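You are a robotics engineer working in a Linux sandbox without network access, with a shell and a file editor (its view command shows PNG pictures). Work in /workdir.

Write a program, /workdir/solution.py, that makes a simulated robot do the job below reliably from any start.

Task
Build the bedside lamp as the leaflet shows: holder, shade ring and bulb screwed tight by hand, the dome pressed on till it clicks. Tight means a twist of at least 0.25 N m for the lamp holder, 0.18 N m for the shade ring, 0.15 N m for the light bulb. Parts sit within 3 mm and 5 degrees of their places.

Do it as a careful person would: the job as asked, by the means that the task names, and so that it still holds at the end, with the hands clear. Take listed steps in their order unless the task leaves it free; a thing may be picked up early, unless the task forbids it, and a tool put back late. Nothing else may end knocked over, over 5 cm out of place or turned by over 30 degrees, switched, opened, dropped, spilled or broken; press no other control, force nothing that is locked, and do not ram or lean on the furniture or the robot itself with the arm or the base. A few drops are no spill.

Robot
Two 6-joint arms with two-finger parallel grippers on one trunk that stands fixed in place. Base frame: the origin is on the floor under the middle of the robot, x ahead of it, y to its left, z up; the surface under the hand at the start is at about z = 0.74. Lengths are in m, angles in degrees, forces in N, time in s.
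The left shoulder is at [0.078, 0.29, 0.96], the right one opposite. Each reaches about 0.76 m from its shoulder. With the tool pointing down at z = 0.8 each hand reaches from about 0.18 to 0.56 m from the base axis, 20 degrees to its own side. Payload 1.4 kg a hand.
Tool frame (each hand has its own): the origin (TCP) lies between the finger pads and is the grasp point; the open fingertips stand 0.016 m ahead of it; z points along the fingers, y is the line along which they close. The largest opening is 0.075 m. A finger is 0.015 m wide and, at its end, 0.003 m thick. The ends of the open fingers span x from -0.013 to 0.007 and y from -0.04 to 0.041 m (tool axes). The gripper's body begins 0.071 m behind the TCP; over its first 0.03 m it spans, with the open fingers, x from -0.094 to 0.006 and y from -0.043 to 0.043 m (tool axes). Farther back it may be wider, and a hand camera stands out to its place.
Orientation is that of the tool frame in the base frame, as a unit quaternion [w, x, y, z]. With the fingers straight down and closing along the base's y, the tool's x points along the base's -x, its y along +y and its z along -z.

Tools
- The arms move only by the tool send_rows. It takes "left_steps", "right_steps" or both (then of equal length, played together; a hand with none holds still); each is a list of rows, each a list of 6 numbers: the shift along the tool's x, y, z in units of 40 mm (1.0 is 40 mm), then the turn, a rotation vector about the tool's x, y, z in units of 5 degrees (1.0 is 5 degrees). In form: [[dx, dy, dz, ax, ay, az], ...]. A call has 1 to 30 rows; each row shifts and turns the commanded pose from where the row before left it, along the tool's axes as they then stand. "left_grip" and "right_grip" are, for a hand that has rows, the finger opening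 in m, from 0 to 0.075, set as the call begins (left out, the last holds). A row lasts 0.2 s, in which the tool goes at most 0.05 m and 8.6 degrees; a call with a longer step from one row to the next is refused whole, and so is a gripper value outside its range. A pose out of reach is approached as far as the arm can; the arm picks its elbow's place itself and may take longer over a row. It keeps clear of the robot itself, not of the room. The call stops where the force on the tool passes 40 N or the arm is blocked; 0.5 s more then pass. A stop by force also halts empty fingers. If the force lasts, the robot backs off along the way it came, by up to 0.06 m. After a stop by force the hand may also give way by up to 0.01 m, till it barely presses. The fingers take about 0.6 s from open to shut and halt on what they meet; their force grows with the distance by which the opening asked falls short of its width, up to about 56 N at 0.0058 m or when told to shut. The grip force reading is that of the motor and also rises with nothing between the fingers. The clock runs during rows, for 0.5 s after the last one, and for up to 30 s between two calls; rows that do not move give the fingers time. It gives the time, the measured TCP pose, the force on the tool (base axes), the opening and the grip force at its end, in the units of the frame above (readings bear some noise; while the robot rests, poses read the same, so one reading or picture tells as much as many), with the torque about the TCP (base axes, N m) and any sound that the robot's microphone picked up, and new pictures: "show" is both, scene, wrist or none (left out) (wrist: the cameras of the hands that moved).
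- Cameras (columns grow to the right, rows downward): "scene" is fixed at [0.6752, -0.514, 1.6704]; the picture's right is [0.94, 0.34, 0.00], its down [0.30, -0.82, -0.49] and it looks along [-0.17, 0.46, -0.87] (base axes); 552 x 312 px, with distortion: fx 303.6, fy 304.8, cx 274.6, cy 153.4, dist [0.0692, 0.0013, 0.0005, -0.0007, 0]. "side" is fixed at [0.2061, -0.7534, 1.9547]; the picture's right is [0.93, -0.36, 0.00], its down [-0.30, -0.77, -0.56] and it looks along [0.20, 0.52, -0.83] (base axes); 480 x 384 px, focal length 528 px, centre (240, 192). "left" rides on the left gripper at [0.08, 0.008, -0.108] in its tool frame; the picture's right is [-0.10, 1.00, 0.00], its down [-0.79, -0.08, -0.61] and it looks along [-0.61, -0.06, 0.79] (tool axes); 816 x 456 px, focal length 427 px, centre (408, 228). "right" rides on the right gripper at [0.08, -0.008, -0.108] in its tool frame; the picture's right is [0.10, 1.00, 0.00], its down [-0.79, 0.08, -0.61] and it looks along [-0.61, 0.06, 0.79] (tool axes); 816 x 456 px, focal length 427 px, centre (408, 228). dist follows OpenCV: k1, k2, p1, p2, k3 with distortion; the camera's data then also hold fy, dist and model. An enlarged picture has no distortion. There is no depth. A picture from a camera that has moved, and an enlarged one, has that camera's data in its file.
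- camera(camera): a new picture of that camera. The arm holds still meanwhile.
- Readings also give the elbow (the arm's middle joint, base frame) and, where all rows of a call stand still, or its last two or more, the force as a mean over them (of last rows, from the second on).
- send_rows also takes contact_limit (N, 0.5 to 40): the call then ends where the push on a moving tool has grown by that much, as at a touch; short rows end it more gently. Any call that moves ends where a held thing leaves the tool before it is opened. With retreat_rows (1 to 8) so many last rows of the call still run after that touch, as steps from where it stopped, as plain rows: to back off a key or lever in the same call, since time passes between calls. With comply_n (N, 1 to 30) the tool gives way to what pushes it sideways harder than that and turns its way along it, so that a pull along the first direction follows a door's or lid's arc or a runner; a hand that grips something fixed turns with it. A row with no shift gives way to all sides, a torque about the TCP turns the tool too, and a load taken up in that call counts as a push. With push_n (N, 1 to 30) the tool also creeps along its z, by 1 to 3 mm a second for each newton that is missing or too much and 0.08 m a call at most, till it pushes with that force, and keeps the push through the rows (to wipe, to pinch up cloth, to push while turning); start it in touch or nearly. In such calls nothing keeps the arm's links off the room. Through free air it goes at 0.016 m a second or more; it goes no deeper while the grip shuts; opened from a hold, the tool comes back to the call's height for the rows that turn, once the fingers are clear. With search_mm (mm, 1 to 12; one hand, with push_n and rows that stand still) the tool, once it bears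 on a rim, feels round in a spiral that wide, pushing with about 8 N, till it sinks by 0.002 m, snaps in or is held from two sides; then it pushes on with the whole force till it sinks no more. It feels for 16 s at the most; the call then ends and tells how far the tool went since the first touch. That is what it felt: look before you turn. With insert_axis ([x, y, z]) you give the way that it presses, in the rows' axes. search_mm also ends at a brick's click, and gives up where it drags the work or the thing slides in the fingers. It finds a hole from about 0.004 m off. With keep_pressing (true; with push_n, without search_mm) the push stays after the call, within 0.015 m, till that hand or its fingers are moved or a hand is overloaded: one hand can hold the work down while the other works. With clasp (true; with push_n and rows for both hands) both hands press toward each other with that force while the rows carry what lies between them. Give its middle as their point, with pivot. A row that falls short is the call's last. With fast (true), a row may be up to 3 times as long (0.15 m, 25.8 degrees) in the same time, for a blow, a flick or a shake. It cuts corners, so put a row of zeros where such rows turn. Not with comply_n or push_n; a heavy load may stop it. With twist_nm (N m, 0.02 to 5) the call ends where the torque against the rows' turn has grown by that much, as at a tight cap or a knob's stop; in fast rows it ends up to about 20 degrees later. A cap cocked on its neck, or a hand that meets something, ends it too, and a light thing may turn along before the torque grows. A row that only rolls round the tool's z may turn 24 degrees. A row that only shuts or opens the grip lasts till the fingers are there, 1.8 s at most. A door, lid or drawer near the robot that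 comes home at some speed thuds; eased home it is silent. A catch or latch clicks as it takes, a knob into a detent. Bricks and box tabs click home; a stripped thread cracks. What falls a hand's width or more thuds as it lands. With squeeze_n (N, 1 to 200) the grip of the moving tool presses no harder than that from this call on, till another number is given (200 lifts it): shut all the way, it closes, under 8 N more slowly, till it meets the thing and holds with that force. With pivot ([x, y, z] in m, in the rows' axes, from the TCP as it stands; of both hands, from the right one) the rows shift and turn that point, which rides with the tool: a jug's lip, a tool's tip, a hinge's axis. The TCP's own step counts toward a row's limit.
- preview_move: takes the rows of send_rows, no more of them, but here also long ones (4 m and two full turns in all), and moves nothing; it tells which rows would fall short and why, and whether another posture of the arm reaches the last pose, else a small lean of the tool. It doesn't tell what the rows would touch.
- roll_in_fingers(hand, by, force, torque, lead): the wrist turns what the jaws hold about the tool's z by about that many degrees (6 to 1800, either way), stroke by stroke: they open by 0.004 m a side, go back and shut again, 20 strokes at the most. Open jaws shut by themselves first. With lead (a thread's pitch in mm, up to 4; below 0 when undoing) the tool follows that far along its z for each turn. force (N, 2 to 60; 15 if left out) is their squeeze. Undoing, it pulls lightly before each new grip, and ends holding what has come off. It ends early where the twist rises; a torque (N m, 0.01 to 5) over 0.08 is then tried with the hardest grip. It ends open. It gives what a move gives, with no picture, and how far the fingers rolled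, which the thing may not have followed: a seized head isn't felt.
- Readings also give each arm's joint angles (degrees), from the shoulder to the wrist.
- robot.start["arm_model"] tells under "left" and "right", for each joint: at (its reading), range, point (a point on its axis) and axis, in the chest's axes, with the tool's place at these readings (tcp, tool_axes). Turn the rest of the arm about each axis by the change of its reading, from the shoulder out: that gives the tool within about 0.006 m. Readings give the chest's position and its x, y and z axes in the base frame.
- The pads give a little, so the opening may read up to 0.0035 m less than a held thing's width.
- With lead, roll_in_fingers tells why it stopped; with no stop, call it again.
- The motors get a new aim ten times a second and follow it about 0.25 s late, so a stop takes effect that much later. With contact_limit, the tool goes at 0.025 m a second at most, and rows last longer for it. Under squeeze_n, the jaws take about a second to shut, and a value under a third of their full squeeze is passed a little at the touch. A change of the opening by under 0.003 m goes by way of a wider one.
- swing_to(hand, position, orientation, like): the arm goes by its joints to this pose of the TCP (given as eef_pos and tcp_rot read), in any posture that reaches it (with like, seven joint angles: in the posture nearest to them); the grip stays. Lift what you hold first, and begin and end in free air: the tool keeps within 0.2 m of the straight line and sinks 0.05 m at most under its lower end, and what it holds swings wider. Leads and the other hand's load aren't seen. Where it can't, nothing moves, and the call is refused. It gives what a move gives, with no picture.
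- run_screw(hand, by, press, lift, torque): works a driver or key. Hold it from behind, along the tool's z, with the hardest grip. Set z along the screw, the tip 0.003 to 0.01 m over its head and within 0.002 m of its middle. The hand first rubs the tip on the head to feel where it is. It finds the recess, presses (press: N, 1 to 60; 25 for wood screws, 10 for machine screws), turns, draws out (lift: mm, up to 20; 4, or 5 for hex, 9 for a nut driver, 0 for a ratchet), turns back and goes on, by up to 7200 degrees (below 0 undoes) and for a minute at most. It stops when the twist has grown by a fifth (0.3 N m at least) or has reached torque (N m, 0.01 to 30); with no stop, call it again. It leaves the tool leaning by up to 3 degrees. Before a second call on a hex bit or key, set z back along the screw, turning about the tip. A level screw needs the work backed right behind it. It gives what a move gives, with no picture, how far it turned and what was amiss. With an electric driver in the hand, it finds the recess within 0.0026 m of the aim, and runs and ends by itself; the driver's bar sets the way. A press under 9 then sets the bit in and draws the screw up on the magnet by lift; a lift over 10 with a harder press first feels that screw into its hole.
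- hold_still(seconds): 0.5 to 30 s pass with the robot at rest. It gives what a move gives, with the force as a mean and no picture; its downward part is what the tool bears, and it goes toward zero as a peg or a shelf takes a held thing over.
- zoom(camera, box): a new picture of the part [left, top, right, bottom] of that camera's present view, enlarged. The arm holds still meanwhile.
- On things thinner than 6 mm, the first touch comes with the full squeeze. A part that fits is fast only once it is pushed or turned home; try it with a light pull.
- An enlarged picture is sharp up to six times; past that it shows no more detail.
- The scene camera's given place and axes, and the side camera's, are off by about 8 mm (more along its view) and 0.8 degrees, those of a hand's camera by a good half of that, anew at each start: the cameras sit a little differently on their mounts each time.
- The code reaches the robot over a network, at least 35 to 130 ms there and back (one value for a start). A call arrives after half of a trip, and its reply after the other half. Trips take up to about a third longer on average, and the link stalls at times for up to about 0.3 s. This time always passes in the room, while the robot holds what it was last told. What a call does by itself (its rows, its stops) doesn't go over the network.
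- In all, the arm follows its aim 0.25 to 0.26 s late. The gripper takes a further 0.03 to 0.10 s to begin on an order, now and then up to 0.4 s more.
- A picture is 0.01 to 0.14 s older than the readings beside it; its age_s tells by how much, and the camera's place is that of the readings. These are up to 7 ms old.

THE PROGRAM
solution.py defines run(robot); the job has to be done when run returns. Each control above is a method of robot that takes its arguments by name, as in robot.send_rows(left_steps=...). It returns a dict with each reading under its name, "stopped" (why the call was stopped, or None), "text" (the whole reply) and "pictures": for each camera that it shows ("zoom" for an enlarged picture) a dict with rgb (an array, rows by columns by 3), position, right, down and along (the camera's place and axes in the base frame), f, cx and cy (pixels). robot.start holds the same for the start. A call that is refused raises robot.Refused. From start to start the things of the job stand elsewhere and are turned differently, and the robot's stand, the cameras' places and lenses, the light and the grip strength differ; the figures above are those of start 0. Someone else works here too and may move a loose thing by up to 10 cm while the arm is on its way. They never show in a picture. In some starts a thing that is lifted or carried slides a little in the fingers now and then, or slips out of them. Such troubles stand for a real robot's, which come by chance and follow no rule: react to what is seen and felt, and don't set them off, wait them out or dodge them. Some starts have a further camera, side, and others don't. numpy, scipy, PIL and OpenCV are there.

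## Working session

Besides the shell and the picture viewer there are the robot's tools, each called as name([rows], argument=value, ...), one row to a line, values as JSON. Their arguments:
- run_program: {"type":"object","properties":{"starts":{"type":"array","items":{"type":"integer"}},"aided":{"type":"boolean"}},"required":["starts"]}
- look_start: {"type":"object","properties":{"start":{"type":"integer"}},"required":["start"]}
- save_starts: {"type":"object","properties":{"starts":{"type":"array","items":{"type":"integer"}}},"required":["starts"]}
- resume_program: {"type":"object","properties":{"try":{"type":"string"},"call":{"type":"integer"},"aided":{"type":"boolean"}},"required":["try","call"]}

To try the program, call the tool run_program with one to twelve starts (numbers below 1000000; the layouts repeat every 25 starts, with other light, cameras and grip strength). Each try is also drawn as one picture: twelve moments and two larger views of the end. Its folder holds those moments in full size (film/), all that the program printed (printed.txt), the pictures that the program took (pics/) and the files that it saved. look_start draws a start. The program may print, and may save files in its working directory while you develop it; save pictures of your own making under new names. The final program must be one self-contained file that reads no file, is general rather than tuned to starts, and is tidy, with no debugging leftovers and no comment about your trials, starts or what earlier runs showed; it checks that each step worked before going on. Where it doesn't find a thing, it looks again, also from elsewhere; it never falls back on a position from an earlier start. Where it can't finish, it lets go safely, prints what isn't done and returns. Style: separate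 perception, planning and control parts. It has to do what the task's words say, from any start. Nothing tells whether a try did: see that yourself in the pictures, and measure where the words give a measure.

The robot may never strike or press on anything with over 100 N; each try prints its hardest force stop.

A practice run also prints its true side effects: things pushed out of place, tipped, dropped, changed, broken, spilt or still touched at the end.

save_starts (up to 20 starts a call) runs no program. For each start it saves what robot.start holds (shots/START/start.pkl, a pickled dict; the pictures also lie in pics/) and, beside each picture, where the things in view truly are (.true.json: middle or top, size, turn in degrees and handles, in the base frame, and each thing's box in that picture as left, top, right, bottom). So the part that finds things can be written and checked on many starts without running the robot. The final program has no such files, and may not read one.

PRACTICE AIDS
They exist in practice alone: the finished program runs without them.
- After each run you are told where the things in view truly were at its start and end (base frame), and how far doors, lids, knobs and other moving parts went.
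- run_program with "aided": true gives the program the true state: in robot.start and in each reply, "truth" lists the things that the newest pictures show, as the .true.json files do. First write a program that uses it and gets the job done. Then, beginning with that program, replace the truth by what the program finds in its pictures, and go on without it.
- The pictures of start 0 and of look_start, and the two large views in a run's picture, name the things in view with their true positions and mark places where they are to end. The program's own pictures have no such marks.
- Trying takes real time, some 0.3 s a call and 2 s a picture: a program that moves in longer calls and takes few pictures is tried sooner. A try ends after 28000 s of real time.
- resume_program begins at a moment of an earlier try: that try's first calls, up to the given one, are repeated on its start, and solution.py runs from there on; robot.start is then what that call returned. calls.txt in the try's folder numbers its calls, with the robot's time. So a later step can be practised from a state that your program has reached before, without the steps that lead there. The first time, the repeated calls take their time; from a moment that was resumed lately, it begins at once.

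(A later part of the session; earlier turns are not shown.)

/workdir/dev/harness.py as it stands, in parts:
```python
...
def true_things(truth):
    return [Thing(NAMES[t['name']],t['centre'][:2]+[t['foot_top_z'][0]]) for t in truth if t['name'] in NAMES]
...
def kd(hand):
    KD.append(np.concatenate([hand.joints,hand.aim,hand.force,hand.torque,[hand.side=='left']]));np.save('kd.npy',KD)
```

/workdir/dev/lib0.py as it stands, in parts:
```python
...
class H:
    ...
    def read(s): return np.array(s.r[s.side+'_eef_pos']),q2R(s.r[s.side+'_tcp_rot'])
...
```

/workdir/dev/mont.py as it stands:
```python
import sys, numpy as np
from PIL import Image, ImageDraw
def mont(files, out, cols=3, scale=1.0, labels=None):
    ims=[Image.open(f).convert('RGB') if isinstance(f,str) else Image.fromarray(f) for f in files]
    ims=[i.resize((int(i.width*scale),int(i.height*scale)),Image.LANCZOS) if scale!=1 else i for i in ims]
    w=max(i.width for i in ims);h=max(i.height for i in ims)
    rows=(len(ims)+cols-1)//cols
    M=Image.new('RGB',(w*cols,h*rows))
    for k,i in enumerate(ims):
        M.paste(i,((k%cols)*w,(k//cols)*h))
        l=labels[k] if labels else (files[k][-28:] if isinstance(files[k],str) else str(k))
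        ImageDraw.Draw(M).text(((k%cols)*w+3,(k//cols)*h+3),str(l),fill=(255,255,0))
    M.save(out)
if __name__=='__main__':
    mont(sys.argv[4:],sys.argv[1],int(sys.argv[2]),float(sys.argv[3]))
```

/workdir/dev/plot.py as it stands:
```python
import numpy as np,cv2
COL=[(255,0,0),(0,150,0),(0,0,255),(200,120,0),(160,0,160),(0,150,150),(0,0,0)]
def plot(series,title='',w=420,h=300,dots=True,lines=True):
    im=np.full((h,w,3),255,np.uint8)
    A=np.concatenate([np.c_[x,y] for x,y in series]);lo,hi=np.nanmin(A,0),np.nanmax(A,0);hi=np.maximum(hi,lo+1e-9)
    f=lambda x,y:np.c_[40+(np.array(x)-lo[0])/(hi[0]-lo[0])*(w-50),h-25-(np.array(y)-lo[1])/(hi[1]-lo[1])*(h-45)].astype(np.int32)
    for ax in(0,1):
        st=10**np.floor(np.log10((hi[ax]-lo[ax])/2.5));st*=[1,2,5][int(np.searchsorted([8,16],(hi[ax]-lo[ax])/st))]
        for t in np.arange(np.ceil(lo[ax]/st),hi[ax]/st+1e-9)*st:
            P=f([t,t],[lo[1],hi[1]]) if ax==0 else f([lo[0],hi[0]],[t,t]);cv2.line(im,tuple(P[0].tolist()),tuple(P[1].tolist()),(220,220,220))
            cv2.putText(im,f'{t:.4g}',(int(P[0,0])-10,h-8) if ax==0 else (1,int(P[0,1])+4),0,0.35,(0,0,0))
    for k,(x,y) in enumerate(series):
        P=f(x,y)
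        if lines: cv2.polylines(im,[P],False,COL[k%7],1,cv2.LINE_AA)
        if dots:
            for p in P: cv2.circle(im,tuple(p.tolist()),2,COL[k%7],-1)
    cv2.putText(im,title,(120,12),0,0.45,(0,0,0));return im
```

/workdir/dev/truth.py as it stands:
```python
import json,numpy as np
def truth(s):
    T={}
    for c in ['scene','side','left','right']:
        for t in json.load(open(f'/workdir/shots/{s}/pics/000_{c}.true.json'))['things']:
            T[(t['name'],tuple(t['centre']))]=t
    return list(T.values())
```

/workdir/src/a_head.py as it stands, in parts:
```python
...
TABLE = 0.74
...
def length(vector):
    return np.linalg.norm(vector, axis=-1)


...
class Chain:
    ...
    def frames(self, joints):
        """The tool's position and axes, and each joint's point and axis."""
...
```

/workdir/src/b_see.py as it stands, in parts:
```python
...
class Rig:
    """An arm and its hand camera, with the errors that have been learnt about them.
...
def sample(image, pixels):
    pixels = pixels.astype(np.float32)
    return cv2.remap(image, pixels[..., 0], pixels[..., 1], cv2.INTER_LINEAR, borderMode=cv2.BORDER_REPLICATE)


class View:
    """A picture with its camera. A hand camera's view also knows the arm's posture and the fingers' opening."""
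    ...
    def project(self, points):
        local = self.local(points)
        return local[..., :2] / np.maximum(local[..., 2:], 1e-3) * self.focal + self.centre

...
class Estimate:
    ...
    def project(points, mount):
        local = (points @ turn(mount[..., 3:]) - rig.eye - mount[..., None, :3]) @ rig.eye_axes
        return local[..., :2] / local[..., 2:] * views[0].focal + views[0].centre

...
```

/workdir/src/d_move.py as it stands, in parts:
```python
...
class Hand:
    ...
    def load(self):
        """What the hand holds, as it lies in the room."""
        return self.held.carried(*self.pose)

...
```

```bash
cd /workdir/runs; ls 037_start14 | tail -22; cat 037_start14/printed.txt; for s in 12 22 20 10; do echo == $s; grep -n "" 037_start$s/log.txt | grep -v "view \|inhand\|TEXT\|  near\|  at \|regrip" | cut -c1-220; done
```

```text
v126_ring_obs.jpg
v126_ring_obs.pkl
v127_ring_held.jpg
v127_ring_held.pkl
v128_ring_own.jpg
v128_ring_own.pkl
v129_ring_obs.jpg
v129_ring_obs.pkl
v130_ring_held.jpg
v130_ring_held.pkl
v131_ring_own.jpg
v131_ring_own.pkl
v132_ring_obs.jpg
v132_ring_obs.pkl
v133_ring_held.jpg
v133_ring_held.pkl
v134_ring_own.jpg
v134_ring_own.pkl
v135_ring_obs.jpg
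v135_ring_obs.pkl
v136_ring_near.jpg
v136_ring_near.pkl
Trouble the ring is not between the fingers
== 12
1:left fingers 0.94 [-0.1 -0.   0.2  5.9 -0.4  2.3] [16.9  0.1 -6.6] [-0.  -0.7  0. ]
2:right fingers 0.93 [ 0.2 -0.1 -0.2  2.7  0.6 -1. ] [ 3.9  0.5 -4.5] [ 0.3 -0.6  0. ]
3:PICK holder right cost 0.0 q [ 28.3   2.2 142.1   4.8  79.6 -16.1] local [ 1.   1.7 -1.2] sup 0.87 313
6:  up [-1.5 -1.  37.2] strain [ 0.1  0.1 -0.5  0.  -0.1  0. ] t 114.5 F [-0.3, 0.7, -3.4] M [0.04, -0.04, -0.01] gap 0.0355 
8:MATE holder [  8.5  40.   64.3  72.3  59.2 -87.5]
13:  settled 1.22 t 137.2 F [5.0, 0.7, 0.7] M [0.04, 0.03, 0.03] gap 0.0353 
17:  settled 1.94 t 148.7 F [6.1, 0.3, 0.5] M [0.01, 0.06, 0.0] gap 0.0353 
21:  settled 1.09 t 152.1 F [2.8, 0.6, -1.2] M [0.07, 0.0, 0.01] gap 0.0353 
25:  sunk [-0.4 -0.4 -4.5] t 157.9 F [-6.2, -0.6, -1.2] M [0.03, -0.47, -0.08] gap 0.0354 
29:IN foot [ 501. -183.  740.] tilt 0 yaw 108.0; holder [ 501. -183.  878.] tilt 0 yaw -38.0
30:strokes of 192 right
31: str 176 z 877.3 1 -1 -2 4 3 0 -1 0 2 [-0.2 -4.8  0.4] [ 0.1  0.2 -0.1  0.1 -0.6  1.7] t 180.8
35: str 364 z 877.4 0 -1 -1 2 -2 2 -3 -3 -4 -4 [ 2.  -7.3  0.1] [ 0.2  0.3 -0.6  0.6 -1.3  1.3] t 208.8
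39: str 548 z 876.5 -2 2 -2 2 -2 1 -2 0 1 -1 [ 1.1 -8.7  0.5] [ 0.5  0.1 -0.  -0.1 -1.   1. ] t 242.6
43: str 737 z 875.5 -1 -1 -1 3 4 2 -5 -1 2 -3 [ 1.8 -7.7 -0.1] [ 0.2  0.1 -0.3  0.4 -1.3  1.7] t 273.1
47: str 925 z 875.2 -3 0 -1 0 -1 0 3 3 -1 -3 [ 2.  -7.5  0.5] [ 0.2  0.1 -0.   0.1 -1.3  1.4] t 300.5
51: str 1110 z 874.1 -1 -1 -2 3 2 3 2 0 1 -1 [ 2.2 -8.2  0.1] [ 0.5  0.1 -0.1  0.3 -1.   1.4] t 330.1
55: str 1298 z 873.3 1 2 0 0 1 1 -2 -2 -1 1 [ 2.3 -6.5 -0.1] [ 0.2  0.5 -0.9  1.  -1.1  1.6] t 356.6
59:   tight 1438 0.13 [ 6.1 -5.8 -0.3] t 381.3 F [-3.6, -4.0, 0.1] M [0.23, 0.0, 0.21] gap 0.0358  foot [ 499. -183.  740.] tilt 0 yaw 104.0; holder [ 499. -183.  872.] tilt 0 yaw -24.0
60:   tight 1442 0.17 [ 5.9 -6.2  0. ] t 382.1 F [-3.1, -4.2, 0.3] M [0.18, -0.02, 0.25] gap 0.0358  foot [ 499. -183.  740.] tilt 0 yaw 104.0; holder [ 499. -183.  872.] tilt 0 yaw -28.0
61:   tight 1446 0.26 [ 5.6 -6.8 -0.2] t 382.9 F [-2.7, -3.6, -0.5] M [0.22, -0.08, 0.34] gap 0.0358  foot [ 499. -183.  740.] tilt 0 yaw 104.0; holder [ 499. -183.  872.] tilt 0 yaw -31.0
62:   tight 1450 0.27 [ 5.6 -7.1  0. ] t 383.7 F [-3.3, -4.4, 0.3] M [0.11, 0.01, 0.35] gap 0.0358  foot [ 499. -183.  740.] tilt 0 yaw 103.0; holder [ 499. -183.  872.] tilt 0 yaw -33.0
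63:   tight 1454 0.14 [ 4.4 -6.4  0.1] t 384.8 F [-3.0, -5.7, -0.4] M [0.08, -0.03, 0.22] gap 0.0355  foot [ 499. -183.  740.] tilt 0 yaw 103.0; holder [ 499. -183.  872.] tilt 0 yaw -33.0
64:   tight 1458 0.26 [ 3.9 -6.1  0.4] t 385.8 F [-3.9, -4.4, -0.3] M [0.11, 0.14, 0.34] gap 0.0351  foot [ 499. -183.  740.] tilt 0 yaw 103.0; holder [ 499. -183.  872.] tilt 0 yaw -34.0
65:   tight 1462 0.31 [ 2.6 -5.3  0.2] t 386.8 F [-3.9, -4.2, 0.3] M [0.06, -0.1, 0.39] gap 0.0351  foot [ 498. -182.  740.] tilt 0 yaw 102.0; holder [ 498. -182.  872.] tilt 0 yaw -38.0
66:   tight 1466 0.27 [ 1.6 -4.4 -0. ] t 387.9 F [-4.6, -4.7, 0.2] M [0.28, -0.17, 0.35] gap 0.0351  foot [ 498. -181.  740.] tilt 0 yaw 100.0; holder [ 498. -181.  872.] tilt 0 yaw -42.0
67:   tight 1470 0.32 [ 0.6 -3.3  0.4] t 388.9 F [-3.4, -4.4, 0.2] M [0.0, 0.07, 0.4] gap 0.035  foot [ 497. -179.  740.] tilt 0 yaw 98.0; holder [ 497. -179.  872.] tilt 0 yaw -45.0
68:   tight 1474 0.32 [-0.  -2.2  0.3] t 389.7 F [-5.0, -3.7, 0.2] M [0.06, -0.23, 0.4] gap 0.0354  foot [ 496. -178.  740.] tilt 0 yaw 97.0; holder [ 496. -178.  872.] tilt 0 yaw -49.0
69:   tight 1478 0.37 [-1.2 -0.3  0.3] t 390.6 F [-5.9, -3.3, -0.2] M [0.06, -0.24, 0.45] gap 0.0354  foot [ 496. -176.  740.] tilt 0 yaw 93.0; holder [ 496. -176.  872.] tilt 0 yaw -53.0
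70: str 1478 z 872.7 -5 -1 -1 2 -3 0 13 17 26 27 14 26 31 27 32 32 37 [-1.2 -0.3  0.3] [ 0.   0.3 -0.3  0.4  0.   2.3] t 390.6
71:real 478.5 cpu 34.71 {'send_rows': array([196. , 347.5]), 'zoom': array([15. , 11.7]), 'camera': array([46. , 42.5])}
== 22
1:left fingers 0.91 [ 0.1  0.1 -0.1 -1.3  0.4 -1.4] [-4.  -1.2 -1.6] [-0.2 -0.9 -0. ]
2:right fingers 0.94 [ 0.   0.3 -0.1 -3.2 -0.3  0.9] [-8.8  0.   0.5] [-0.1 -0.9  0. ]
3:PICK holder right cost 0.0 q [ 16.1  16.  126.6  10.7  92.    2.9] local [ 1.5  0.4 -1. ] sup 0.88 320
6:  up [-5.1 -1.6 33.9] strain [ 0.2 -0.1 -0.1 -0.5  0.1  0. ] t 115.6 F [-0.5, 0.2, -2.5] M [0.0, -0.05, -0.01] gap 0.0352 
8:MATE holder [ 20.8  45.9  54.6  68.1  63.  -61.2]
12:  settled 1.05 t 133.5 F [6.0, 2.2, 0.8] M [-0.04, 0.05, 0.05] gap 0.0352 
16:  settled 2.23 t 142.5 F [2.0, 1.2, -0.4] M [0.07, 0.0, 0.06] gap 0.0352 
20:  sunk [-0.2 -0.7 -2.8] t 154.4 F [-5.7, -3.0, 3.4] M [-0.05, -0.28, 0.05] gap 0.0352 
24:IN foot [500. -80. 740.] tilt 0 yaw -104.0; holder [500. -80. 878.] tilt 0 yaw -139.0
25:strokes of 144 right
26: str 128 z 877.8 2 4 2 0 -1 2 3 [ 1.7 -3.5  0. ] [ 0.2  0.6 -1.   1.1 -0.1  1.8] t 175.1
30: str 267 z 877.1 0 1 0 0 -6 2 3 [ 1.  -3.5  0.2] [ 0.2  0.4 -0.6  0.6 -0.1  1.7] t 202.8
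34: str 403 z 876.8 2 0 0 1 1 -4 -2 [ 0.4 -3.6  0.5] [ 0.4  0.5 -0.6  0.5  0.3  1.8] t 231.4
38: str 542 z 876.1 -2 2 -1 -2 0 2 -3 [ 1.  -3.5  0.2] [ 0.2  0.8 -1.2  1.2 -0.   2.4] t 251.9
42: str 682 z 875.5 -1 0 -3 -1 2 -4 -1 [ 0.7 -3.1 -0.1] [ 0.1  0.8 -1.4  1.4 -0.1  2.5] t 276.0
46: str 821 z 875.1 4 3 -1 -2 -2 0 5 [ 1.1 -3.5  0.2] [ 0.2  0.6 -0.9  0.9 -0.1  1.9] t 298.9
50: str 958 z 874.3 -2 0 -3 0 -3 -2 0 [ 0.9 -3.2 -0.2] [ 0.3  0.7 -1.1  1.   0.1  1.9] t 327.6
54: str 1097 z 873.5 -4 3 2 -3 0 -2 -1 [ 1.  -3.5  0.3] [ 0.3  0.1  0.  -0.  -0.   0.7] t 349.6
58: str 1233 z 873.2 -1 2 -1 -1 0 0 -3 [ 1.  -3.6  0.8] [ 0.2  0.4 -0.4  0.4 -0.1  1.5] t 378.2
62: str 1372 z 872.4 -2 2 0 -1 0 -2 2 [ 1.3 -4.2 -0.1] [ 0.3 -0.   0.2 -0.1 -0.1  1.3] t 400.4
66:   tight 1432 0.20 [-0.  -1.  -0.8] t 417.2 F [5.3, 0.6, 0.8] M [0.16, 0.08, 0.28] gap 0.0354  foot [500. -80. 740.] tilt 0 yaw -105.0; holder [500. -80. 872.] tilt 0 yaw -124.0
67:   tight 1436 0.23 [ 0.1 -1.4 -0.9] t 418.1 F [4.4, -0.2, 1.6] M [0.15, 0.19, 0.31] gap 0.0354  foot [500. -80. 740.] tilt 0 yaw -105.0; holder [500. -80. 872.] tilt 0 yaw -128.0
68:   tight 1440 0.26 [ 0.4 -1.5 -1. ] t 419.1 F [5.2, 0.1, 1.7] M [0.22, 0.07, 0.34] gap 0.0354  foot [500. -80. 740.] tilt 0 yaw -105.0; holder [500. -80. 872.] tilt 0 yaw -132.0
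69:   tight 1444 0.32 [ 0.5 -1.6 -0.8] t 420.0 F [6.0, 0.9, 0.9] M [0.12, 0.19, 0.4] gap 0.0354  foot [500. -80. 740.] tilt 0 yaw -105.0; holder [500. -80. 872.] tilt 0 yaw -135.0
70:   tight 1448 0.31 [ 0.6 -2.  -0.6] t 421.4 F [-3.9, -4.2, 1.9] M [0.17, -0.08, 0.39] gap 0.0354  foot [500. -80. 740.] tilt 0 yaw -105.0; holder [500. -80. 872.] tilt 0 yaw -139.0
71:   tight 1452 0.47 [-0.4 -2.  -0.5] t 422.4 F [-4.0, -3.9, 0.4] M [0.16, 0.07, 0.55] gap 0.0358  foot [500. -80. 740.] tilt 0 yaw -106.0; holder [500. -80. 872.] tilt 0 yaw -141.0
72: str 1452 z 871.9 -2 3 20 23 26 32 31 47 [-0.4 -2.  -0.5] [ 0.2  0.1 -0.  -0.1  1.   3.3] t 422.4
73:DONE foot [499. -80. 740.] tilt 0 yaw -106.0; holder [499. -80. 872.] tilt 0 yaw -141.0
74:SEAT holder [ 1.   0.4 -1.6] 0.82 0.0 foot [499. -80. 740.] tilt 0 yaw -106.0; holder [499. -80. 872.] tilt 0 yaw -141.0
75:PICK shade right cost 0.0 q [-13.   68.7  35.9  57.5  69.3   6. ] local [ 2.3  0.3 -1.3] sup 0.79 264
78:real 513.36 cpu 34.21 {'send_rows': array([220. , 382.1]), 'zoom': array([13. ,  8.1]), 'camera': array([50. , 47.8])}
== 20
1:left fingers 0.93 [ 0.  -0.  -0.   1.9  1.2  1.4] [ 2.6 -1.3 -3.9] [-0.2 -0.7 -0. ]
2:right fingers 0.93 [-0.2  0.2 -0.  -1.1 -2.9 -0.3] [-2.4 -3.4 -0.6] [-0.2 -0.8 -0. ]
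3:PICK holder right cost 0.0 q [ -4.8  -2.5 145.5  24.6  65.7 -61.4] local [ 0.3  1.  -0.8] sup 0.85 310
6:  up [ 1.  -0.4 40. ] strain [ 0.1  0.5 -0.4 -0.1 -0.2 -0. ] t 107.5 F [0.3, 1.0, -2.5] M [-0.03, -0.05, -0.02] gap 0.0354 
8:MATE holder [  22.3   13.6  103.4   72.    63.6 -105.4]
12:  settled 1.92 t 128.8 F [-2.1, -0.5, -1.4] M [-0.03, -0.03, 0.02] gap 0.0354 
16:  settled 1.38 t 138.0 F [-2.6, -0.9, -1.6] M [-0.01, -0.02, 0.05] gap 0.0354 
20:  sunk [-0.1  0.3 -1.4] t 144.2 F [-2.4, 0.2, 3.9] M [-0.02, -0.03, 0.02] gap 0.0354 
27:  settled 0.84 t 156.9 F [3.6, 1.2, 0.2] M [0.04, 0.03, 0.03] gap 0.0354 
31:  sunk [-1.  -0.6 -2. ] t 163.5 F [-2.9, -2.2, 5.5] M [0.29, -0.42, 0.01] gap 0.0357 
35:IN foot [ 321. -144.  740.] tilt 0 yaw 150.0; holder [ 321. -144.  878.] tilt 0 yaw -11.0
36:strokes of 204 right
37: str 198 z 877.8 0 1 4 2 -4 -1 -1 -2 -3 2 [ 1.5 -4.6 -0.5] [ 0.  -0.2  0.2 -0.2 -1.2  2.3] t 189.4
42: str 400 z 876.7 -4 -3 -1 -2 0 -4 -1 2 -5 -1 2 [ 2.3 -4.1 -0.2] [ 0.1 -0.1  0.2 -0.1 -1.1  1.4] t 223.6
46: str 596 z 875.9 -2 1 -2 -2 -2 1 0 2 0 -1 [ 2.2 -4.8  0.2] [ 0.   0.1 -0.1  0.1 -1.2  1.6] t 257.4
50: str 795 z 875.0 -4 0 -1 1 -2 2 -2 -3 2 -2 [ 3.7 -6.9  0.2] [ 0.1 -0.   0.   0.1 -1.9  2.3] t 290.4
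54: str 995 z 874.0 -2 1 -3 -1 -1 -1 4 -3 -2 0 [ 4.3 -7.1 -0.5] [ 0.1 -0.  -0.1  0.3 -2.   2.7] t 319.5
58: str 1194 z 873.3 -4 -4 0 -4 2 2 -4 -1 4 -3 [ 3.6 -6.7 -0. ] [ 0.1 -0.  -0.   0.1 -1.9  2.3] t 348.4
62: str 1393 z 872.5 0 -2 0 1 2 1 -4 -3 2 -1 [ 3.8 -6.8  0.4] [ 0.1 -0.1  0.1  0.  -2.   2.3] t 378.2
66:   tight 1433 0.13 [ 2.6 -0.3 -1.1] t 398.5 F [4.1, -0.6, 1.3] M [0.05, 0.15, 0.21] gap 0.036  foot [ 321. -147.  740.] tilt 0 yaw 147.0; holder [ 321. -147.  872.] tilt 0 yaw 4.0
67:   tight 1437 0.22 [ 3.  -0.6 -1. ] t 399.3 F [4.0, -0.9, 0.1] M [-0.05, 0.37, 0.3] gap 0.036  foot [ 321. -147.  740.] tilt 0 yaw 146.0; holder [ 321. -147.  872.] tilt 0 yaw 1.0
68:   tight 1441 0.19 [ 3.2 -0.9 -1.1] t 400.1 F [4.7, -1.3, 3.0] M [0.02, 0.28, 0.27] gap 0.0363  foot [ 321. -147.  740.] tilt 0 yaw 146.0; holder [ 321. -147.  872.] tilt 0 yaw -3.0
69:   tight 1445 0.18 [ 3.6 -0.4 -1.3] t 400.9 F [4.4, -0.1, 0.9] M [-0.09, 0.28, 0.26] gap 0.0363  foot [ 321. -147.  740.] tilt 0 yaw 146.0; holder [ 321. -147.  872.] tilt 0 yaw -5.0
70:   tight 1449 0.18 [ 4.   0.  -1.2] t 401.7 F [4.4, -0.4, 0.9] M [0.0, 0.24, 0.26] gap 0.0362  foot [ 321. -147.  740.] tilt 0 yaw 146.0; holder [ 321. -147.  872.] tilt 0 yaw -5.0
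71:   tight 1453 0.18 [ 4.  -2.3 -1.2] t 403.1 F [3.9, -0.4, 0.9] M [-0.08, 0.34, 0.26] gap 0.0358  foot [ 320. -149.  740.] tilt 0 yaw 145.0; holder [ 320. -149.  872.] tilt 0 yaw -6.0
72:   tight 1457 0.27 [ 3.4 -3.2 -1. ] t 403.9 F [4.0, -1.3, 3.5] M [-0.05, 0.34, 0.35] gap 0.0359  foot [ 320. -150.  740.] tilt 0 yaw 143.0; holder [ 320. -150.  872.] tilt 0 yaw -9.0
73:   tight 1461 0.29 [ 2.4 -5.2 -1.2] t 404.8 F [4.2, -1.8, 2.5] M [-0.03, 0.34, 0.37] gap 0.0358  foot [ 318. -151.  740.] tilt 0 yaw 141.0; holder [ 318. -151.  872.] tilt 0 yaw -12.0
74:   tight 1465 0.25 [ 2.7 -4.9 -1.2] t 406.1 F [4.8, -1.5, 2.3] M [0.04, 0.26, 0.33] gap 0.0355  foot [ 318. -152.  740.] tilt 0 yaw 140.0; holder [ 318. -152.  872.] tilt 0 yaw -13.0
75:   tight 1469 0.30 [ 1.4 -5.5 -1.5] t 407.0 F [2.3, -3.4, 1.2] M [0.07, 0.27, 0.38] gap 0.0355  foot [ 317. -152.  740.] tilt 0 yaw 138.0; holder [ 316. -152.  872.] tilt 0 yaw -16.0
76:   tight 1473 0.26 [ 1.4 -5.8 -1.4] t 407.8 F [4.2, -1.4, 1.0] M [-0.02, 0.29, 0.34] gap 0.0355  foot [ 316. -152.  740.] tilt 0 yaw 138.0; holder [ 316. -152.  872.] tilt 0 yaw -20.0
77:   tight 1477 0.32 [ 1.  -6.6 -1.3] t 408.6 F [4.6, -2.2, 1.9] M [0.01, 0.28, 0.4] gap 0.0355  foot [ 315. -153.  740.] tilt 0 yaw 136.0; holder [ 315. -153.  872.] tilt 0 yaw -24.0
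78:   tight 1481 0.30 [-0.5 -6.8 -1.1] t 409.5 F [2.3, -3.5, 2.8] M [0.06, 0.27, 0.38] gap 0.0354  foot [ 314. -153.  740.] tilt 0 yaw 134.0; holder [ 314. -153.  872.] tilt 0 yaw -27.0
79:   tight 1485 0.44 [ 0.2 -6.7 -0.8] t 410.5 F [0.9, -3.2, 5.7] M [0.02, 0.36, 0.52] gap 0.0362  foot [ 314. -153.  740.] tilt 0 yaw 134.0; holder [ 313. -153.  872.] tilt 0 yaw -27.0
80: str 1485 z 871.7 -2 13 22 19 18 18 18 27 29 25 30 26 32 30 44 [ 0.2 -6.7 -0.8] [ 0.3  0.1  0.2 -1.1 -0.   3.4] t 410.5
81:DONE foot [ 313. -153.  740.] tilt 0 yaw 134.0; holder [ 313. -153.  872.] tilt 0 yaw -27.0
82:SEAT holder [-0.7  0.5 -8.3] 0.52 0.0 foot [ 313. -153.  740.] tilt 0 yaw 134.0; holder [ 313. -153.  872.] tilt 0 yaw -27.0
83:PICK shade right cost 0.0 q [-27.1  56.3  59.6  44.8  71.1   4.9] local [ 0.3  0.  -0.2] sup 0.8 259
86:  up [ 0.6 -1.4 31.3] strain [-0.3 -1.5  0.5  0.2 -0.4  0. ] t 440.1 F [-0.3, -0.5, -2.6] M [-0.07, 0.08, -0.03] gap 0.0032 
88:MATE shade [  6.6  -3.  116.7  49.   70.2   0.8]
95:real 521.05 cpu 34.27 {'send_rows': array([230. , 390.7]), 'zoom': array([20. , 14.6]), 'camera': array([57. , 52.5])}
== 10
1:left fingers 0.94 [-0.2  0.2  0.   1.6 -2.3 -0.7] [ 7.5  2.4 -2.6] [-0.  -0.9  0. ]
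2:right fingers 0.92 [-0.1  0.1  0.  -1.1  0.4 -0.4] [-5.5 -0.4 -2.1] [ 0.1 -0.8 -0. ]
3:PICK holder right cost 0.0 q [ 15.9   7.3 137.4   6.7  91.4   3.7] local [ 1.2  0.3 -0.7] sup 0.85 329
6:  up [-0.3  0.4 35.8] strain [-0.  -0.2 -0.6  0.1 -0.1  0.1] t 119.1 F [-0.4, 0.1, -2.7] M [-0.01, -0.08, -0.02] gap 0.0359 
8:MATE holder [ 16.   45.7  55.2  68.7  61.3 -67. ]
12:  settled 3.14 t 142.6 F [4.1, 0.7, 0.3] M [-0.01, 0.03, -0.03] gap 0.0359 
16:  settled 5.23 t 151.7 F [5.2, 1.7, 0.6] M [-0.04, -0.01, 0.0] gap 0.0359 
20:  settled 1.05 t 156.8 F [5.0, 1.9, -0.5] M [-0.05, -0.01, -0.02] gap 0.0359 
24:  sunk [-0.1  0.2 -4.4] t 164.6 F [-2.8, -0.2, 0.2] M [-0.04, -0.38, -0.06] gap 0.0354 
28:IN foot [ 516. -117.  740.] tilt 0 yaw 1.0; holder [ 516. -117.  878.] tilt 0 yaw -16.0
29:strokes of 156 right
30: str 140 z 877.8 -3 -3 -3 -2 1 0 -2 [ 1.2 -2.7  0.2] [ 0.2  0.7 -1.2  1.2 -0.1  2. ] t 185.2
34: str 291 z 877.2 -2 -3 -3 0 -2 2 -2 -2 [ 1.2 -2.4  0.6] [ 0.1  0.4 -0.6  0.6 -0.2  1.2] t 209.6
38: str 442 z 876.6 -2 2 1 2 3 -2 0 0 [ 1.2 -2.1  0.4] [ 0.1  1.2 -2.   1.9 -0.1  2.4] t 239.2
42: str 593 z 876.1 -3 -2 -1 -1 0 -1 -2 -4 [ 0.8 -2.2 -0. ] [ 0.1  0.4 -0.6  0.7 -0.   1.7] t 264.6
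46: str 744 z 875.4 -3 1 -4 -1 -2 -4 -3 -2 [ 1.7 -3.1  0.6] [ 0.1  0.8 -1.4  1.3 -0.4  1.4] t 290.1
50: str 895 z 874.8 -1 -1 1 1 0 -5 0 -1 [ 1.9 -2.7  0.8] [ 0.2  0.4 -0.4  0.8 -0.1  1.8] t 313.3
54: str 1046 z 874.1 1 0 -6 0 -4 -3 -1 1 [ 1.8 -2.6  0.5] [ 0.1  1.  -1.7  1.7 -0.2  2.3] t 336.7
58: str 1198 z 873.6 -1 0 -2 -1 -1 0 1 -6 [ 1.9 -2.8  0.6] [ 0.1  0.3 -0.2  0.6 -0.3  1.5] t 360.3
62: str 1349 z 872.9 1 1 1 3 -4 -1 -3 -2 [ 1.6 -3.1  0.6] [ 0.1  1.  -1.6  1.5 -0.4  1.9] t 384.9
66:   tight 1429 0.11 [ 1.9 -0.8  0.3] t 407.6 F [-0.9, -2.3, 0.6] M [0.15, 0.04, 0.19] gap 0.0349  foot [ 516. -117.  740.] tilt 0 yaw 0.0; holder [ 516. -117.  872.] tilt 0 yaw 3.0
67:   tight 1433 0.16 [ 2.  -1.   0.3] t 408.8 F [-1.0, -0.9, 1.2] M [0.07, 0.08, 0.24] gap 0.0349  foot [ 516. -117.  740.] tilt 0 yaw 0.0; holder [ 516. -117.  872.] tilt 0 yaw -1.0
68:   tight 1437 0.21 [ 2.2 -1.1  0.1] t 409.9 F [-3.6, -2.7, 0.6] M [-0.04, 0.04, 0.29] gap 0.0349  foot [ 516. -117.  740.] tilt 0 yaw 0.0; holder [ 516. -117.  872.] tilt 0 yaw -5.0
69:   tight 1441 0.25 [ 2.3 -1.3  0.1] t 411.0 F [-3.7, -3.4, -0.1] M [0.07, 0.03, 0.33] gap 0.0349  foot [ 516. -117.  740.] tilt 0 yaw 0.0; holder [ 516. -117.  872.] tilt 0 yaw -9.0
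70:   tight 1445 0.31 [ 2.4 -1.1  0.1] t 411.9 F [-3.6, -3.0, 0.7] M [0.01, 0.02, 0.39] gap 0.0349  foot [ 516. -117.  740.] tilt 0 yaw 0.0; holder [ 516. -117.  872.] tilt 0 yaw -12.0
71:   tight 1449 0.29 [ 2.4 -1.3  0. ] t 412.9 F [-4.2, -3.9, -0.7] M [0.17, -0.01, 0.37] gap 0.0349  foot [ 516. -117.  740.] tilt 0 yaw 0.0; holder [ 516. -117.  872.] tilt 0 yaw -16.0
72:   tight 1453 0.46 [ 2.1 -1.4  0. ] t 413.8 F [-4.0, -3.7, 0.4] M [0.02, -0.03, 0.54] gap 0.0352  foot [ 516. -117.  740.] tilt 0 yaw 0.0; holder [ 516. -117.  872.] tilt 0 yaw -17.0
73: str 1453 z 872.0 -1 -1 0 11 16 21 25 31 29 46 [ 2.1 -1.4  0. ] [ 0.1  0.5 -0.7  1.3  0.7  3.4] t 413.8
74:DONE foot [ 515. -117.  740.] tilt 0 yaw 0.0; holder [ 515. -117.  872.] tilt 0 yaw -17.0
75:SEAT holder [ 0.9 -0.4 -1.2] 0.79 0.0 foot [ 515. -117.  740.] tilt 0 yaw 0.0; holder [ 515. -117.  872.] tilt 0 yaw -17.0
76:PICK shade right cost 0.0 q [ 14.2  59.1  54.9  42.6 106.4 -17.2] local [ 0.1 -0.1  0. ] sup 0.74 231
79:  up [-0.9  0.1 33.5] strain [ 0.2 -0.5 -1.4  0.2  0.7 -0.1] t 440.6 F [1.6, 0.3, -2.9] M [0.12, 0.01, -0.02] gap 0.0022 
81:MATE shade [ 36.8  39.   61.3  60.  110.7  -5. ]
84:real 539.38 cpu 38.0 {'send_rows': array([212. , 400.5]), 'zoom': array([14. ,  9.4]), 'camera': array([52. , 49.4])}
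```

```bash
cd /workdir/runs; tail -25 037_start5/log.txt | cut -c1-240; ls 037_start5 | tail
```

```text
  drop 14.0
SEAT collar [-0.1  0.4  0.7] 0.93 0.88 foot [459. -64. 740.] tilt 0 yaw -32.0; collar [724. 156. 740.] tilt 0 yaw -14.0; collar [459. -64. 776.] tilt 0 yaw 149.0
PICK sleeve left cost 0.0 q [ 5.5 58.3 56.3 36.4 90.3  3.1] local [ 0.5 -0.1 -0.4] sup 0.86 185
  near [-0.2  0.   0.1] 0.83 202
  at [-0.5  0.3 -0.7] t 274.2 F [-5.8, 0.5, 0.9] M [-0.01, -0.07, -0.06] gap 0.0462 
  up [ 3.6 -0.2 38.7] strain [-0.1 -0.1 -0.3  0.8 -0.2 -0.1] t 282.2 F [3.6, -1.3, -1.2] M [0.07, 0.06, 0.06] gap 0.0233 
  inhand [-0.2  0.3  0. ] [-0.1 -0.3  0. ] sup 0.86 148 gap 23.3
MATE sleeve [41.6 45.  59.  47.7 89.8  4.2]
  inhand [-0.3 -0.   0.5] [-0.1  0.5  0.1] sup 0.83 142 gap 23.3
    view own [-2.2  0.1 13.2] sup 0.83 142 0.85 96 tilt [ 1.2 -0.7] => [-2.1  0.  13.1] +- [1.3 1.1 1.2] true [-3.  0. 13.]
    view obs [-5.  -1.2 13.7] sup 0.94 62 0.79 275 tilt [ 0.7 -0.7] => [-3.3  0.8 13.7] +- [0.2 0.2 0.3] true [-3.  0. 13.]
  settled 0.85 t 295.9 F [4.5, -4.6, -0.1] M [0.09, 0.04, -0.01] gap 0.0233 
  inhand [ 0.1  0.1 -0.3] [ 0.2 -0.5 -0.1] sup 0.85 143 gap 23.3
    view own [1.6 0.1 5.7] sup 0.85 143 0.92 75 tilt [-0.4  0.8] => [1.3 0.1 5.6] +- [0.3 0.3 0.3] true [1. 0. 5.]
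    view obs [-0.  -1.4  5.6] sup 0.97 60 0.82 292 tilt [-0.3  0.4] => [1.2 0.1 5.5] +- [0.2 0.2 0.2] true [2. 0. 5.]
  sunk [-0.5  0.6 -9.9] t 303.3 F [-3.7, 2.5, -1.2] M [-0.01, -0.01, 0.01] gap 0.0233 
  inhand [-0.1 -0.1  0.2] [-0.3  0.2  0.2] sup 0.82 146 gap 23.3
    view own [ -0.6   1.1 -10.5] sup 0.82 146 0.88 92 tilt [ 0.9 -0.5] => [ -0.3   0.7 -10.2] +- [0.3 0.2 0.3] true [  0.   0. -11.]
    view obs [ -0.8   0.3 -10.7] sup 0.93 59 0.82 318 tilt [ 0.7 -0.5] => [ -0.4   0.7 -10.5] +- [0.2 0.2 0.2] true [  0.   0. -11.]
  down [ 0.1 -0.6  0.9] t 308.2 F [0.6, -0.1, 1.8] M [0.03, 0.04, -0.09] gap 0.0233 
  down [-0.6 -0.2  0.9] t 310.5 F [-0.5, 0.6, 1.7] M [0.02, 0.06, 0.0] gap 0.0233 
  down [-0.2  0.3  0.4] t 312.7 F [0.9, -0.9, 1.8] M [0.02, 0.06, -0.04] gap 0.0233 
  drop 1.0
SEAT sleeve [0.3 0.5 0.1] 0.7 0.81 foot [459. -64. 740.] tilt 0 yaw -32.0; sleeve [459. -64. 787.] tilt 0 yaw 80.0
real 367.98 cpu 41.23 {'send_rows': array([102. , 240.1]), 'zoom': array([20. , 17.9]), 'camera': array([33. , 36.2])}
v037_sleeve_obs.jpg
v037_sleeve_obs.pkl
v038_sleeve_held.jpg
v038_sleeve_held.pkl
v039_sleeve_own.jpg
v039_sleeve_own.pkl
v040_sleeve_obs.jpg
v040_sleeve_obs.pkl
v041_sleeve_seat.jpg
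v041_sleeve_seat.pkl
```

```bash
cd /workdir; rm -f view/a.png; python dev/mont.py view/a.png 2 0.9 runs/037_start14/v136_ring_near.jpg runs/037_start14/v135_ring_obs.jpg runs/037_start14/v134_ring_own.jpg runs/037_start14/v126_ring_obs.jpg; ls runs/037_start14/film runs/037_start14/*.png
```

```text
runs/037_start14/film.png

runs/037_start14/film:
00_0s.png
01_56s.png
02_115s.png
03_173s.png
04_247s.png
05_346s.png
06_487s.png
07_630s.png
08_787s.png
09_797s.png
10_846s.png
11_952s.png
```

View /workdir/view/a.png

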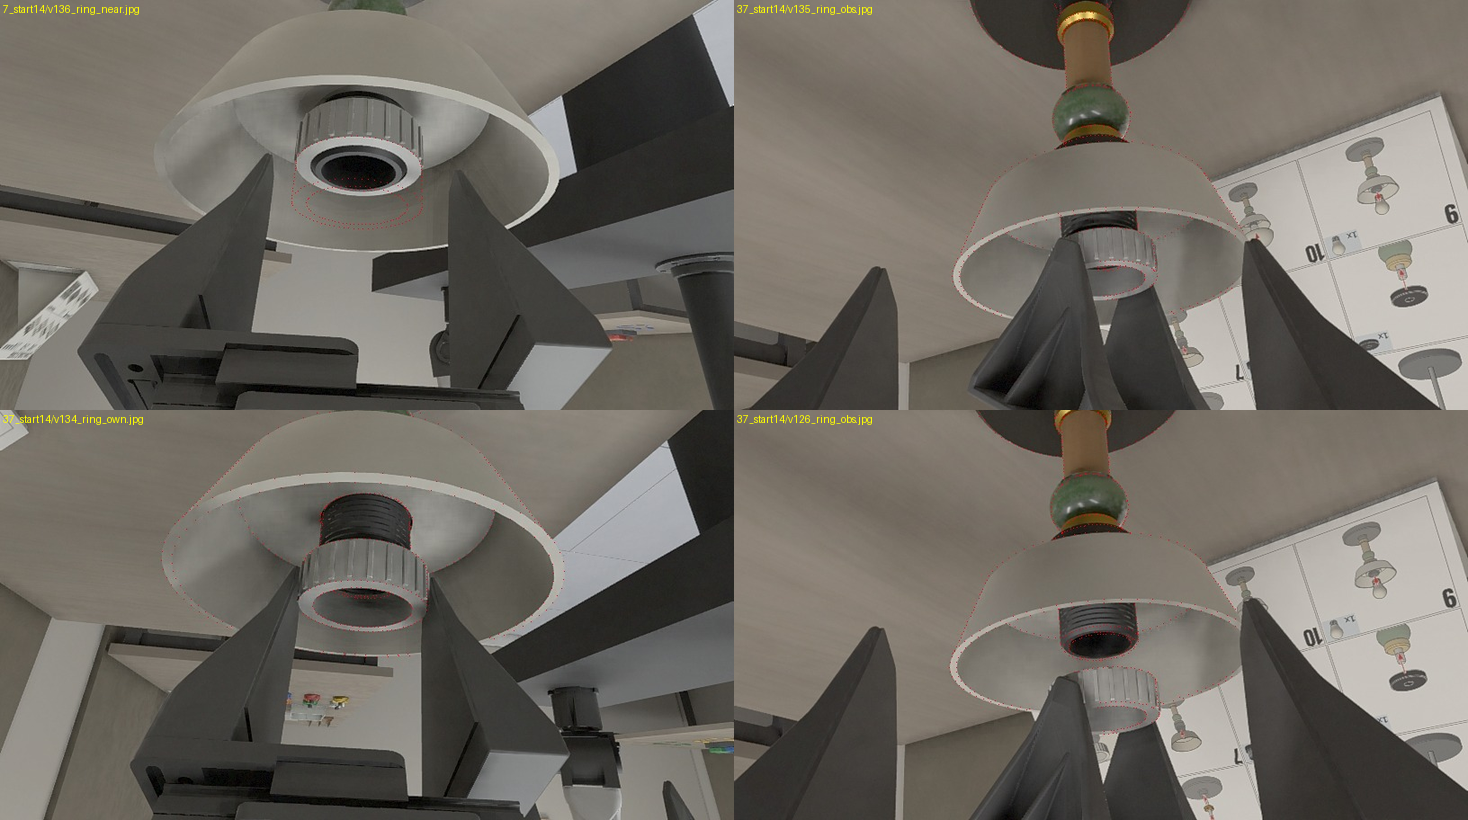

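```bash
cd /workdir; cat dev/load.py; cat > dev/kd1.py <<'E'
exec(open('/workdir/dev/load.py').read())
import glob
st=pickle.load(open('/workdir/shots/0/start.pkl','rb'))
rig=Rig(st,'right')
for f in sorted(glob.glob('/workdir/runs/037*/kd.npy')):
    D=np.load(f);q,aim,W=D[:,:6],D[:,6:12],D[:,12:18]
    tcp,tool,P,A=rig.chain.frames(q)
    J=np.concatenate([np.cross(A,tcp[:,None]-P),A],-1)
    tau=-(J@W[...,None])[...,0]
    out=[]
    for j in range(6):
        X=np.stack([(aim-q)[:,j],np.ones(len(q))],1);c=np.linalg.lstsq(X,tau[:,j],rcond=None)[0]
        out.append('%.1f(%.2f,%.2f)'%(c[0],c[1],np.std(tau[:,j]-X@c)))
    print(f[-16:-7],len(q),*out)
E
OMP_NUM_THREADS=1 python dev/kd1.py
cat > dev/lay3.py <<'E'
exec(open('/workdir/dev/load.py').read())
import json,glob
from scipy.sparse.csgraph import dijkstra
from scipy.sparse import coo_matrix
B=np.array([[.06,.3],[.06,-.3]])
for s in range(25):
    tr=json.load(open(glob.glob(f'/workdir/shots/{s}/pics/*scene.true.json')[0]))
    tr=tr if isinstance(tr,list) else tr['things']
    Ts=true_things(tr);foot=[t for t in Ts if t.name=='foot'][0]
    xs,ys=np.arange(.26,.8,.01),np.arange(-.45,.45,.01)
    G=np.stack(np.meshgrid(xs,ys,indexing='ij'),-1)
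    def best(obst):
        gap=np.min([length(G-t.position[:2])-t.shape.radius-.0625 for t in obst],0)
        i0=np.unravel_index(length(G-foot.position[:2]).argmin(),gap.shape)
        free=gap>min(.012,gap[i0]-.002)
        from scipy.ndimage import label
        L=label(free,np.ones((3,3)))[0];ok=(L==L[i0])
        R=length(G[...,None,:]-B)
        c=np.maximum(R[...,0]-.52,0)+2*np.maximum(R[...,1]-.46,0)+np.maximum(.36-R,0).sum(-1)*2+.15*length(G-foot.position[:2])+np.maximum(.02-gap,0)
        i=np.unravel_index(np.where(ok,c,9).argmin(),c.shape)
        return '%s R %s d %.0f gap %.0f'%((G[i]*100).round(),(R[i]*100).round(),100*length(G[i]-foot.position[:2]),gap[i]*1000)
    O=[t for t in Ts if t is not foot]
    print(s,(foot.position[:2]*100).round(),(length(foot.position[:2]-B)*100).round(),'|',best(O),'| nocover',best([t for t in O if t.name!='cover']),'| late',best([t for t in O if t.name in('holder','shade','ring','bulb','dome','stand')]))
E
OMP_NUM_THREADS=1 python dev/lay3.py
```

```text
import glob
for f in sorted(glob.glob('/workdir/src/*.py'))+['/workdir/dev/harness.py']: exec(compile(open(f).read(),f,'exec'))
from mont import mont
from plot import plot
from truth import truth
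7_start10 81 -43.4(1.03,0.31) -21.2(0.42,0.30) 71.4(0.34,0.60) -47.1(0.23,0.31) 4.7(-0.21,0.09) 3.2(0.11,0.11)
7_start12 86 28.6(0.51,0.35) -13.9(0.18,0.28) 67.3(0.20,0.40) -37.7(0.37,0.46) 4.6(-0.24,0.11) 3.3(0.10,0.12)
7_start14 87 0.0(0.51,0.25) -16.3(0.14,0.32) 70.8(0.19,0.39) -42.8(0.21,0.36) 0.4(-0.12,0.09) 2.2(0.15,0.10)
7_start20 86 29.7(0.28,0.23) 3.3(0.21,0.28) 54.5(0.24,0.31) -24.7(0.19,0.39) 0.1(-0.24,0.13) 1.6(0.15,0.09)
7_start22 78 37.9(0.23,0.27) -18.6(0.35,0.28) 71.1(0.38,0.48) -50.2(-0.02,0.31) 6.7(-0.26,0.09) 1.2(0.18,0.11)
0 [62. 12.] [59. 70.] | [43. -3.] R [50. 46.] d 24 gap 19 | nocover [43. -3.] R [50. 46.] d 24 gap 19 | late [43. -3.] R [50. 46.] d 24 gap 27
1 [59. -8.] [65. 58.] | [40. 14.] R [38. 56.] d 29 gap 14 | nocover [41. -1.] R [47. 45.] d 19 gap 21 | late [44. -5.] R [52. 45.] d 15 gap 30
2 [59. -2.] [62. 60.] | [43. -3.] R [50. 46.] d 16 gap 14 | nocover [43. -3.] R [50. 46.] d 16 gap 14 | late [41. -1.] R [47. 45.] d 18 gap 22
3 [ 53. -12.] [63. 50.] | [46. -8.] R [55. 46.] d 8 gap 17 | nocover [44. -5.] R [52. 45.] d 12 gap 38 | late [44. -5.] R [52. 45.] d 12 gap 90
4 [67. -4.] [70. 66.] | [41. -7.] R [51. 42.] d 27 gap 22 | nocover [41. -7.] R [51. 42.] d 27 gap 22 | late [44. -5.] R [52. 45.] d 23 gap 82
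5 [46. -6.] [54. 46.] | [44. -5.] R [52. 45.] d 2 gap 56 | nocover [44. -5.] R [52. 45.] d 2 gap 71 | late [44. -5.] R [52. 45.] d 2 gap 71
6 [60.  1.] [61. 62.] | [57.  0.] R [59. 59.] d 3 gap 13 | nocover [42. -2.] R [48. 46.] d 18 gap 23 | late [42. -2.] R [48. 46.] d 18 gap 23
7 [59.  0.] [61. 61.] | [50. -8.] R [58. 49.] d 12 gap 14 | nocover [43. -3.] R [50. 46.] d 16 gap 23 | late [43. -3.] R [50. 46.] d 16 gap 23
8 [ 64. -12.] [72. 61.] | [43. -3.] R [50. 46.] d 23 gap 20 | nocover [43. -3.] R [50. 46.] d 23 gap 23 | late [43. -3.] R [50. 46.] d 23 gap 23
9 [ 57. -15.] [68. 53.] | [35. -8.] R [48. 36.] d 23 gap 24 | nocover [35. -8.] R [48. 36.] d 23 gap 24 | late [44. -5.] R [52. 45.] d 17 gap 96
10 [ 52. -12.] [62. 49.] | [44. -5.] R [52. 45.] d 10 gap 74 | nocover [44. -5.] R [52. 45.] d 10 gap 84 | late [44. -5.] R [52. 45.] d 10 gap 84
11 [71. -1.] [72. 71.] | [60. -4.] R [64. 60.] d 11 gap 19 | nocover [43. -3.] R [50. 46.] d 28 gap 19 | late [43. -3.] R [50. 46.] d 28 gap 19
12 [ 50. -18.] [65. 46.] | [ 44. -12.] R [57. 42.] d 9 gap 16 | nocover [43. -6.] R [52. 44.] d 14 gap 32 | late [43. -6.] R [52. 44.] d 14 gap 32
13 [57. -5.] [62. 57.] | [48. -9.] R [57. 47.] d 10 gap 13 | nocover [37. -9.] R [50. 37.] d 21 gap 23 | late [44. -5.] R [52. 45.] d 13 gap 52
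14 [46. -8.] [55. 45.] | [44. -5.] R [52. 45.] d 4 gap 21 | nocover [43. -6.] R [52. 44.] d 4 gap 89 | late [43. -6.] R [52. 44.] d 4 gap 89
15 [53. 19.] [49. 68.] | [44.  8.] R [44. 54.] d 14 gap 15 | nocover [44.  8.] R [44. 54.] d 14 gap 15 | late [38.  3.] R [42. 46.] d 22 gap 76
16 [66.  7.] [64. 70.] | [47. 11.] R [45. 58.] d 19 gap 17 | nocover [39. -7.] R [50. 40.] d 30 gap 20 | late [41. -1.] R [47. 45.] d 26 gap 32
17 [47.  2.] [50. 52.] | [43. -1.] R [48. 47.] d 5 gap 13 | nocover [37.  4.] R [40. 46.] d 10 gap 20 | late [41. -1.] R [47. 45.] d 7 gap 28
18 [46. 17.] [42. 62.] | [34.  6.] R [37. 46.] d 16 gap 25 | nocover [37.  4.] R [40. 46.] d 16 gap 55 | late [37.  4.] R [40. 46.] d 16 gap 144
19 [58. -9.] [65. 56.] | [ 50. -12.] R [61. 48.] d 8 gap 17 | nocover [35. -2.] R [43. 40.] d 24 gap 22 | late [44. -5.] R [52. 45.] d 14 gap 60
20 [ 32. -14.] [52. 30.] | [ 37. -11.] R [51. 36.] d 6 gap 24 | nocover [ 36. -10.] R [50. 36.] d 6 gap 96 | late [ 36. -10.] R [50. 36.] d 6 gap 96
21 [ 62. -11.] [70. 59.] | [27.  0.] R [37. 37.] d 37 gap 21 | nocover [44. -5.] R [52. 45.] d 19 gap 60 | late [44. -5.] R [52. 45.] d 19 gap 145
22 [50. -8.] [58. 49.] | [44. -5.] R [52. 45.] d 7 gap 52 | nocover [44. -5.] R [52. 45.] d 7 gap 62 | late [44. -5.] R [52. 45.] d 7 gap 64
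23 [47.  1.] [50. 52.] | [45. -5.] R [52. 46.] d 7 gap 19 | nocover [45. -5.] R [52. 46.] d 7 gap 19 | late [43. -3.] R [50. 46.] d 6 gap 49
24 [ 42. -10.] [54. 41.] | [40. -9.] R [52. 40.] d 3 gap 80 | nocover [40. -9.] R [52. 40.] d 3 gap 80 | late [40. -9.] R [52. 40.] d 3 gap 80
```

```bash
cd /workdir; cat > dev/ti1.py <<'E'
exec(open('/workdir/dev/load.py').read())
ims=[]
for s in (14,5,12,20):
    tiles,tr=pickle.load(open(f'/workdir/runs/037_start{s}/tiles.pkl','rb'))
    if s==14: print([(k,v if k!='rgb' else v.shape) for k,v in tiles[0].items()]);print([(t['f'],t['cx'],t['cy']) for t in tiles]);print(tr[:2])
    xs,ys=np.arange(0.1,0.95,0.0016),np.arange(0.62,-0.62,-0.0016)
    P=np.stack(np.meshgrid(xs[::-1],ys,[TABLE],indexing='ij'),-1)[:,:,0]
    out=np.zeros(P.shape,np.uint8)
    for t in tiles:
        v=View(t);u=v.project(P);ok=(u>0).all(-1)&(u<v.size-1).all(-1);out[ok]=sample(v.rgb,u)[ok]
    ims.append(out)
cv2.imwrite('/workdir/view/a.png',np.vstack([np.hstack(ims[:2]),np.hstack(ims[2:])])[...,::-1])
E
rm -f view/a.png; OMP_NUM_THREADS=1 python dev/ti1.py
```

```text
[('position', array([-0.2,  0.5,  1.8])), ('right', array([-0.7, -0.7,  0. ])), ('down', array([-0.5,  0.5, -0.6])), ('along', array([ 0.5, -0.4, -0.8])), ('f', 1101.1), ('cx', 710.4), ('cy', 400.1), ('age_s', 0.094), ('rgb', (315, 552, 3))]
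[(1101.1, 710.4, 400.1), (1088.4, 272.1, 398.6), (1101.1, -166.7, 400.3), (1098.1, 710.0, 150.5), (1088.4, 272.1, 150.4), (1098.1, -166.2, 150.5), (1100.4, 710.0, -98.5), (1089.2, 272.1, -97.6), (1101.1, -166.5, -98.8)]
[{'name': 'lamp foot', 'centre': [0.457, -0.085, 0.811], 'size': [0.116, 0.116, 0.142], 'yaw': -91.0, 'tilt': 0, 'foot_top_z': [0.74, 0.882]}, {'name': 'foot cover', 'centre': [0.304, -0.103, 0.757], 'size': [0.125, 0.125, 0.034], 'yaw': 96.0, 'tilt': 0, 'foot_top_z': [0.74, 0.774]}]
```

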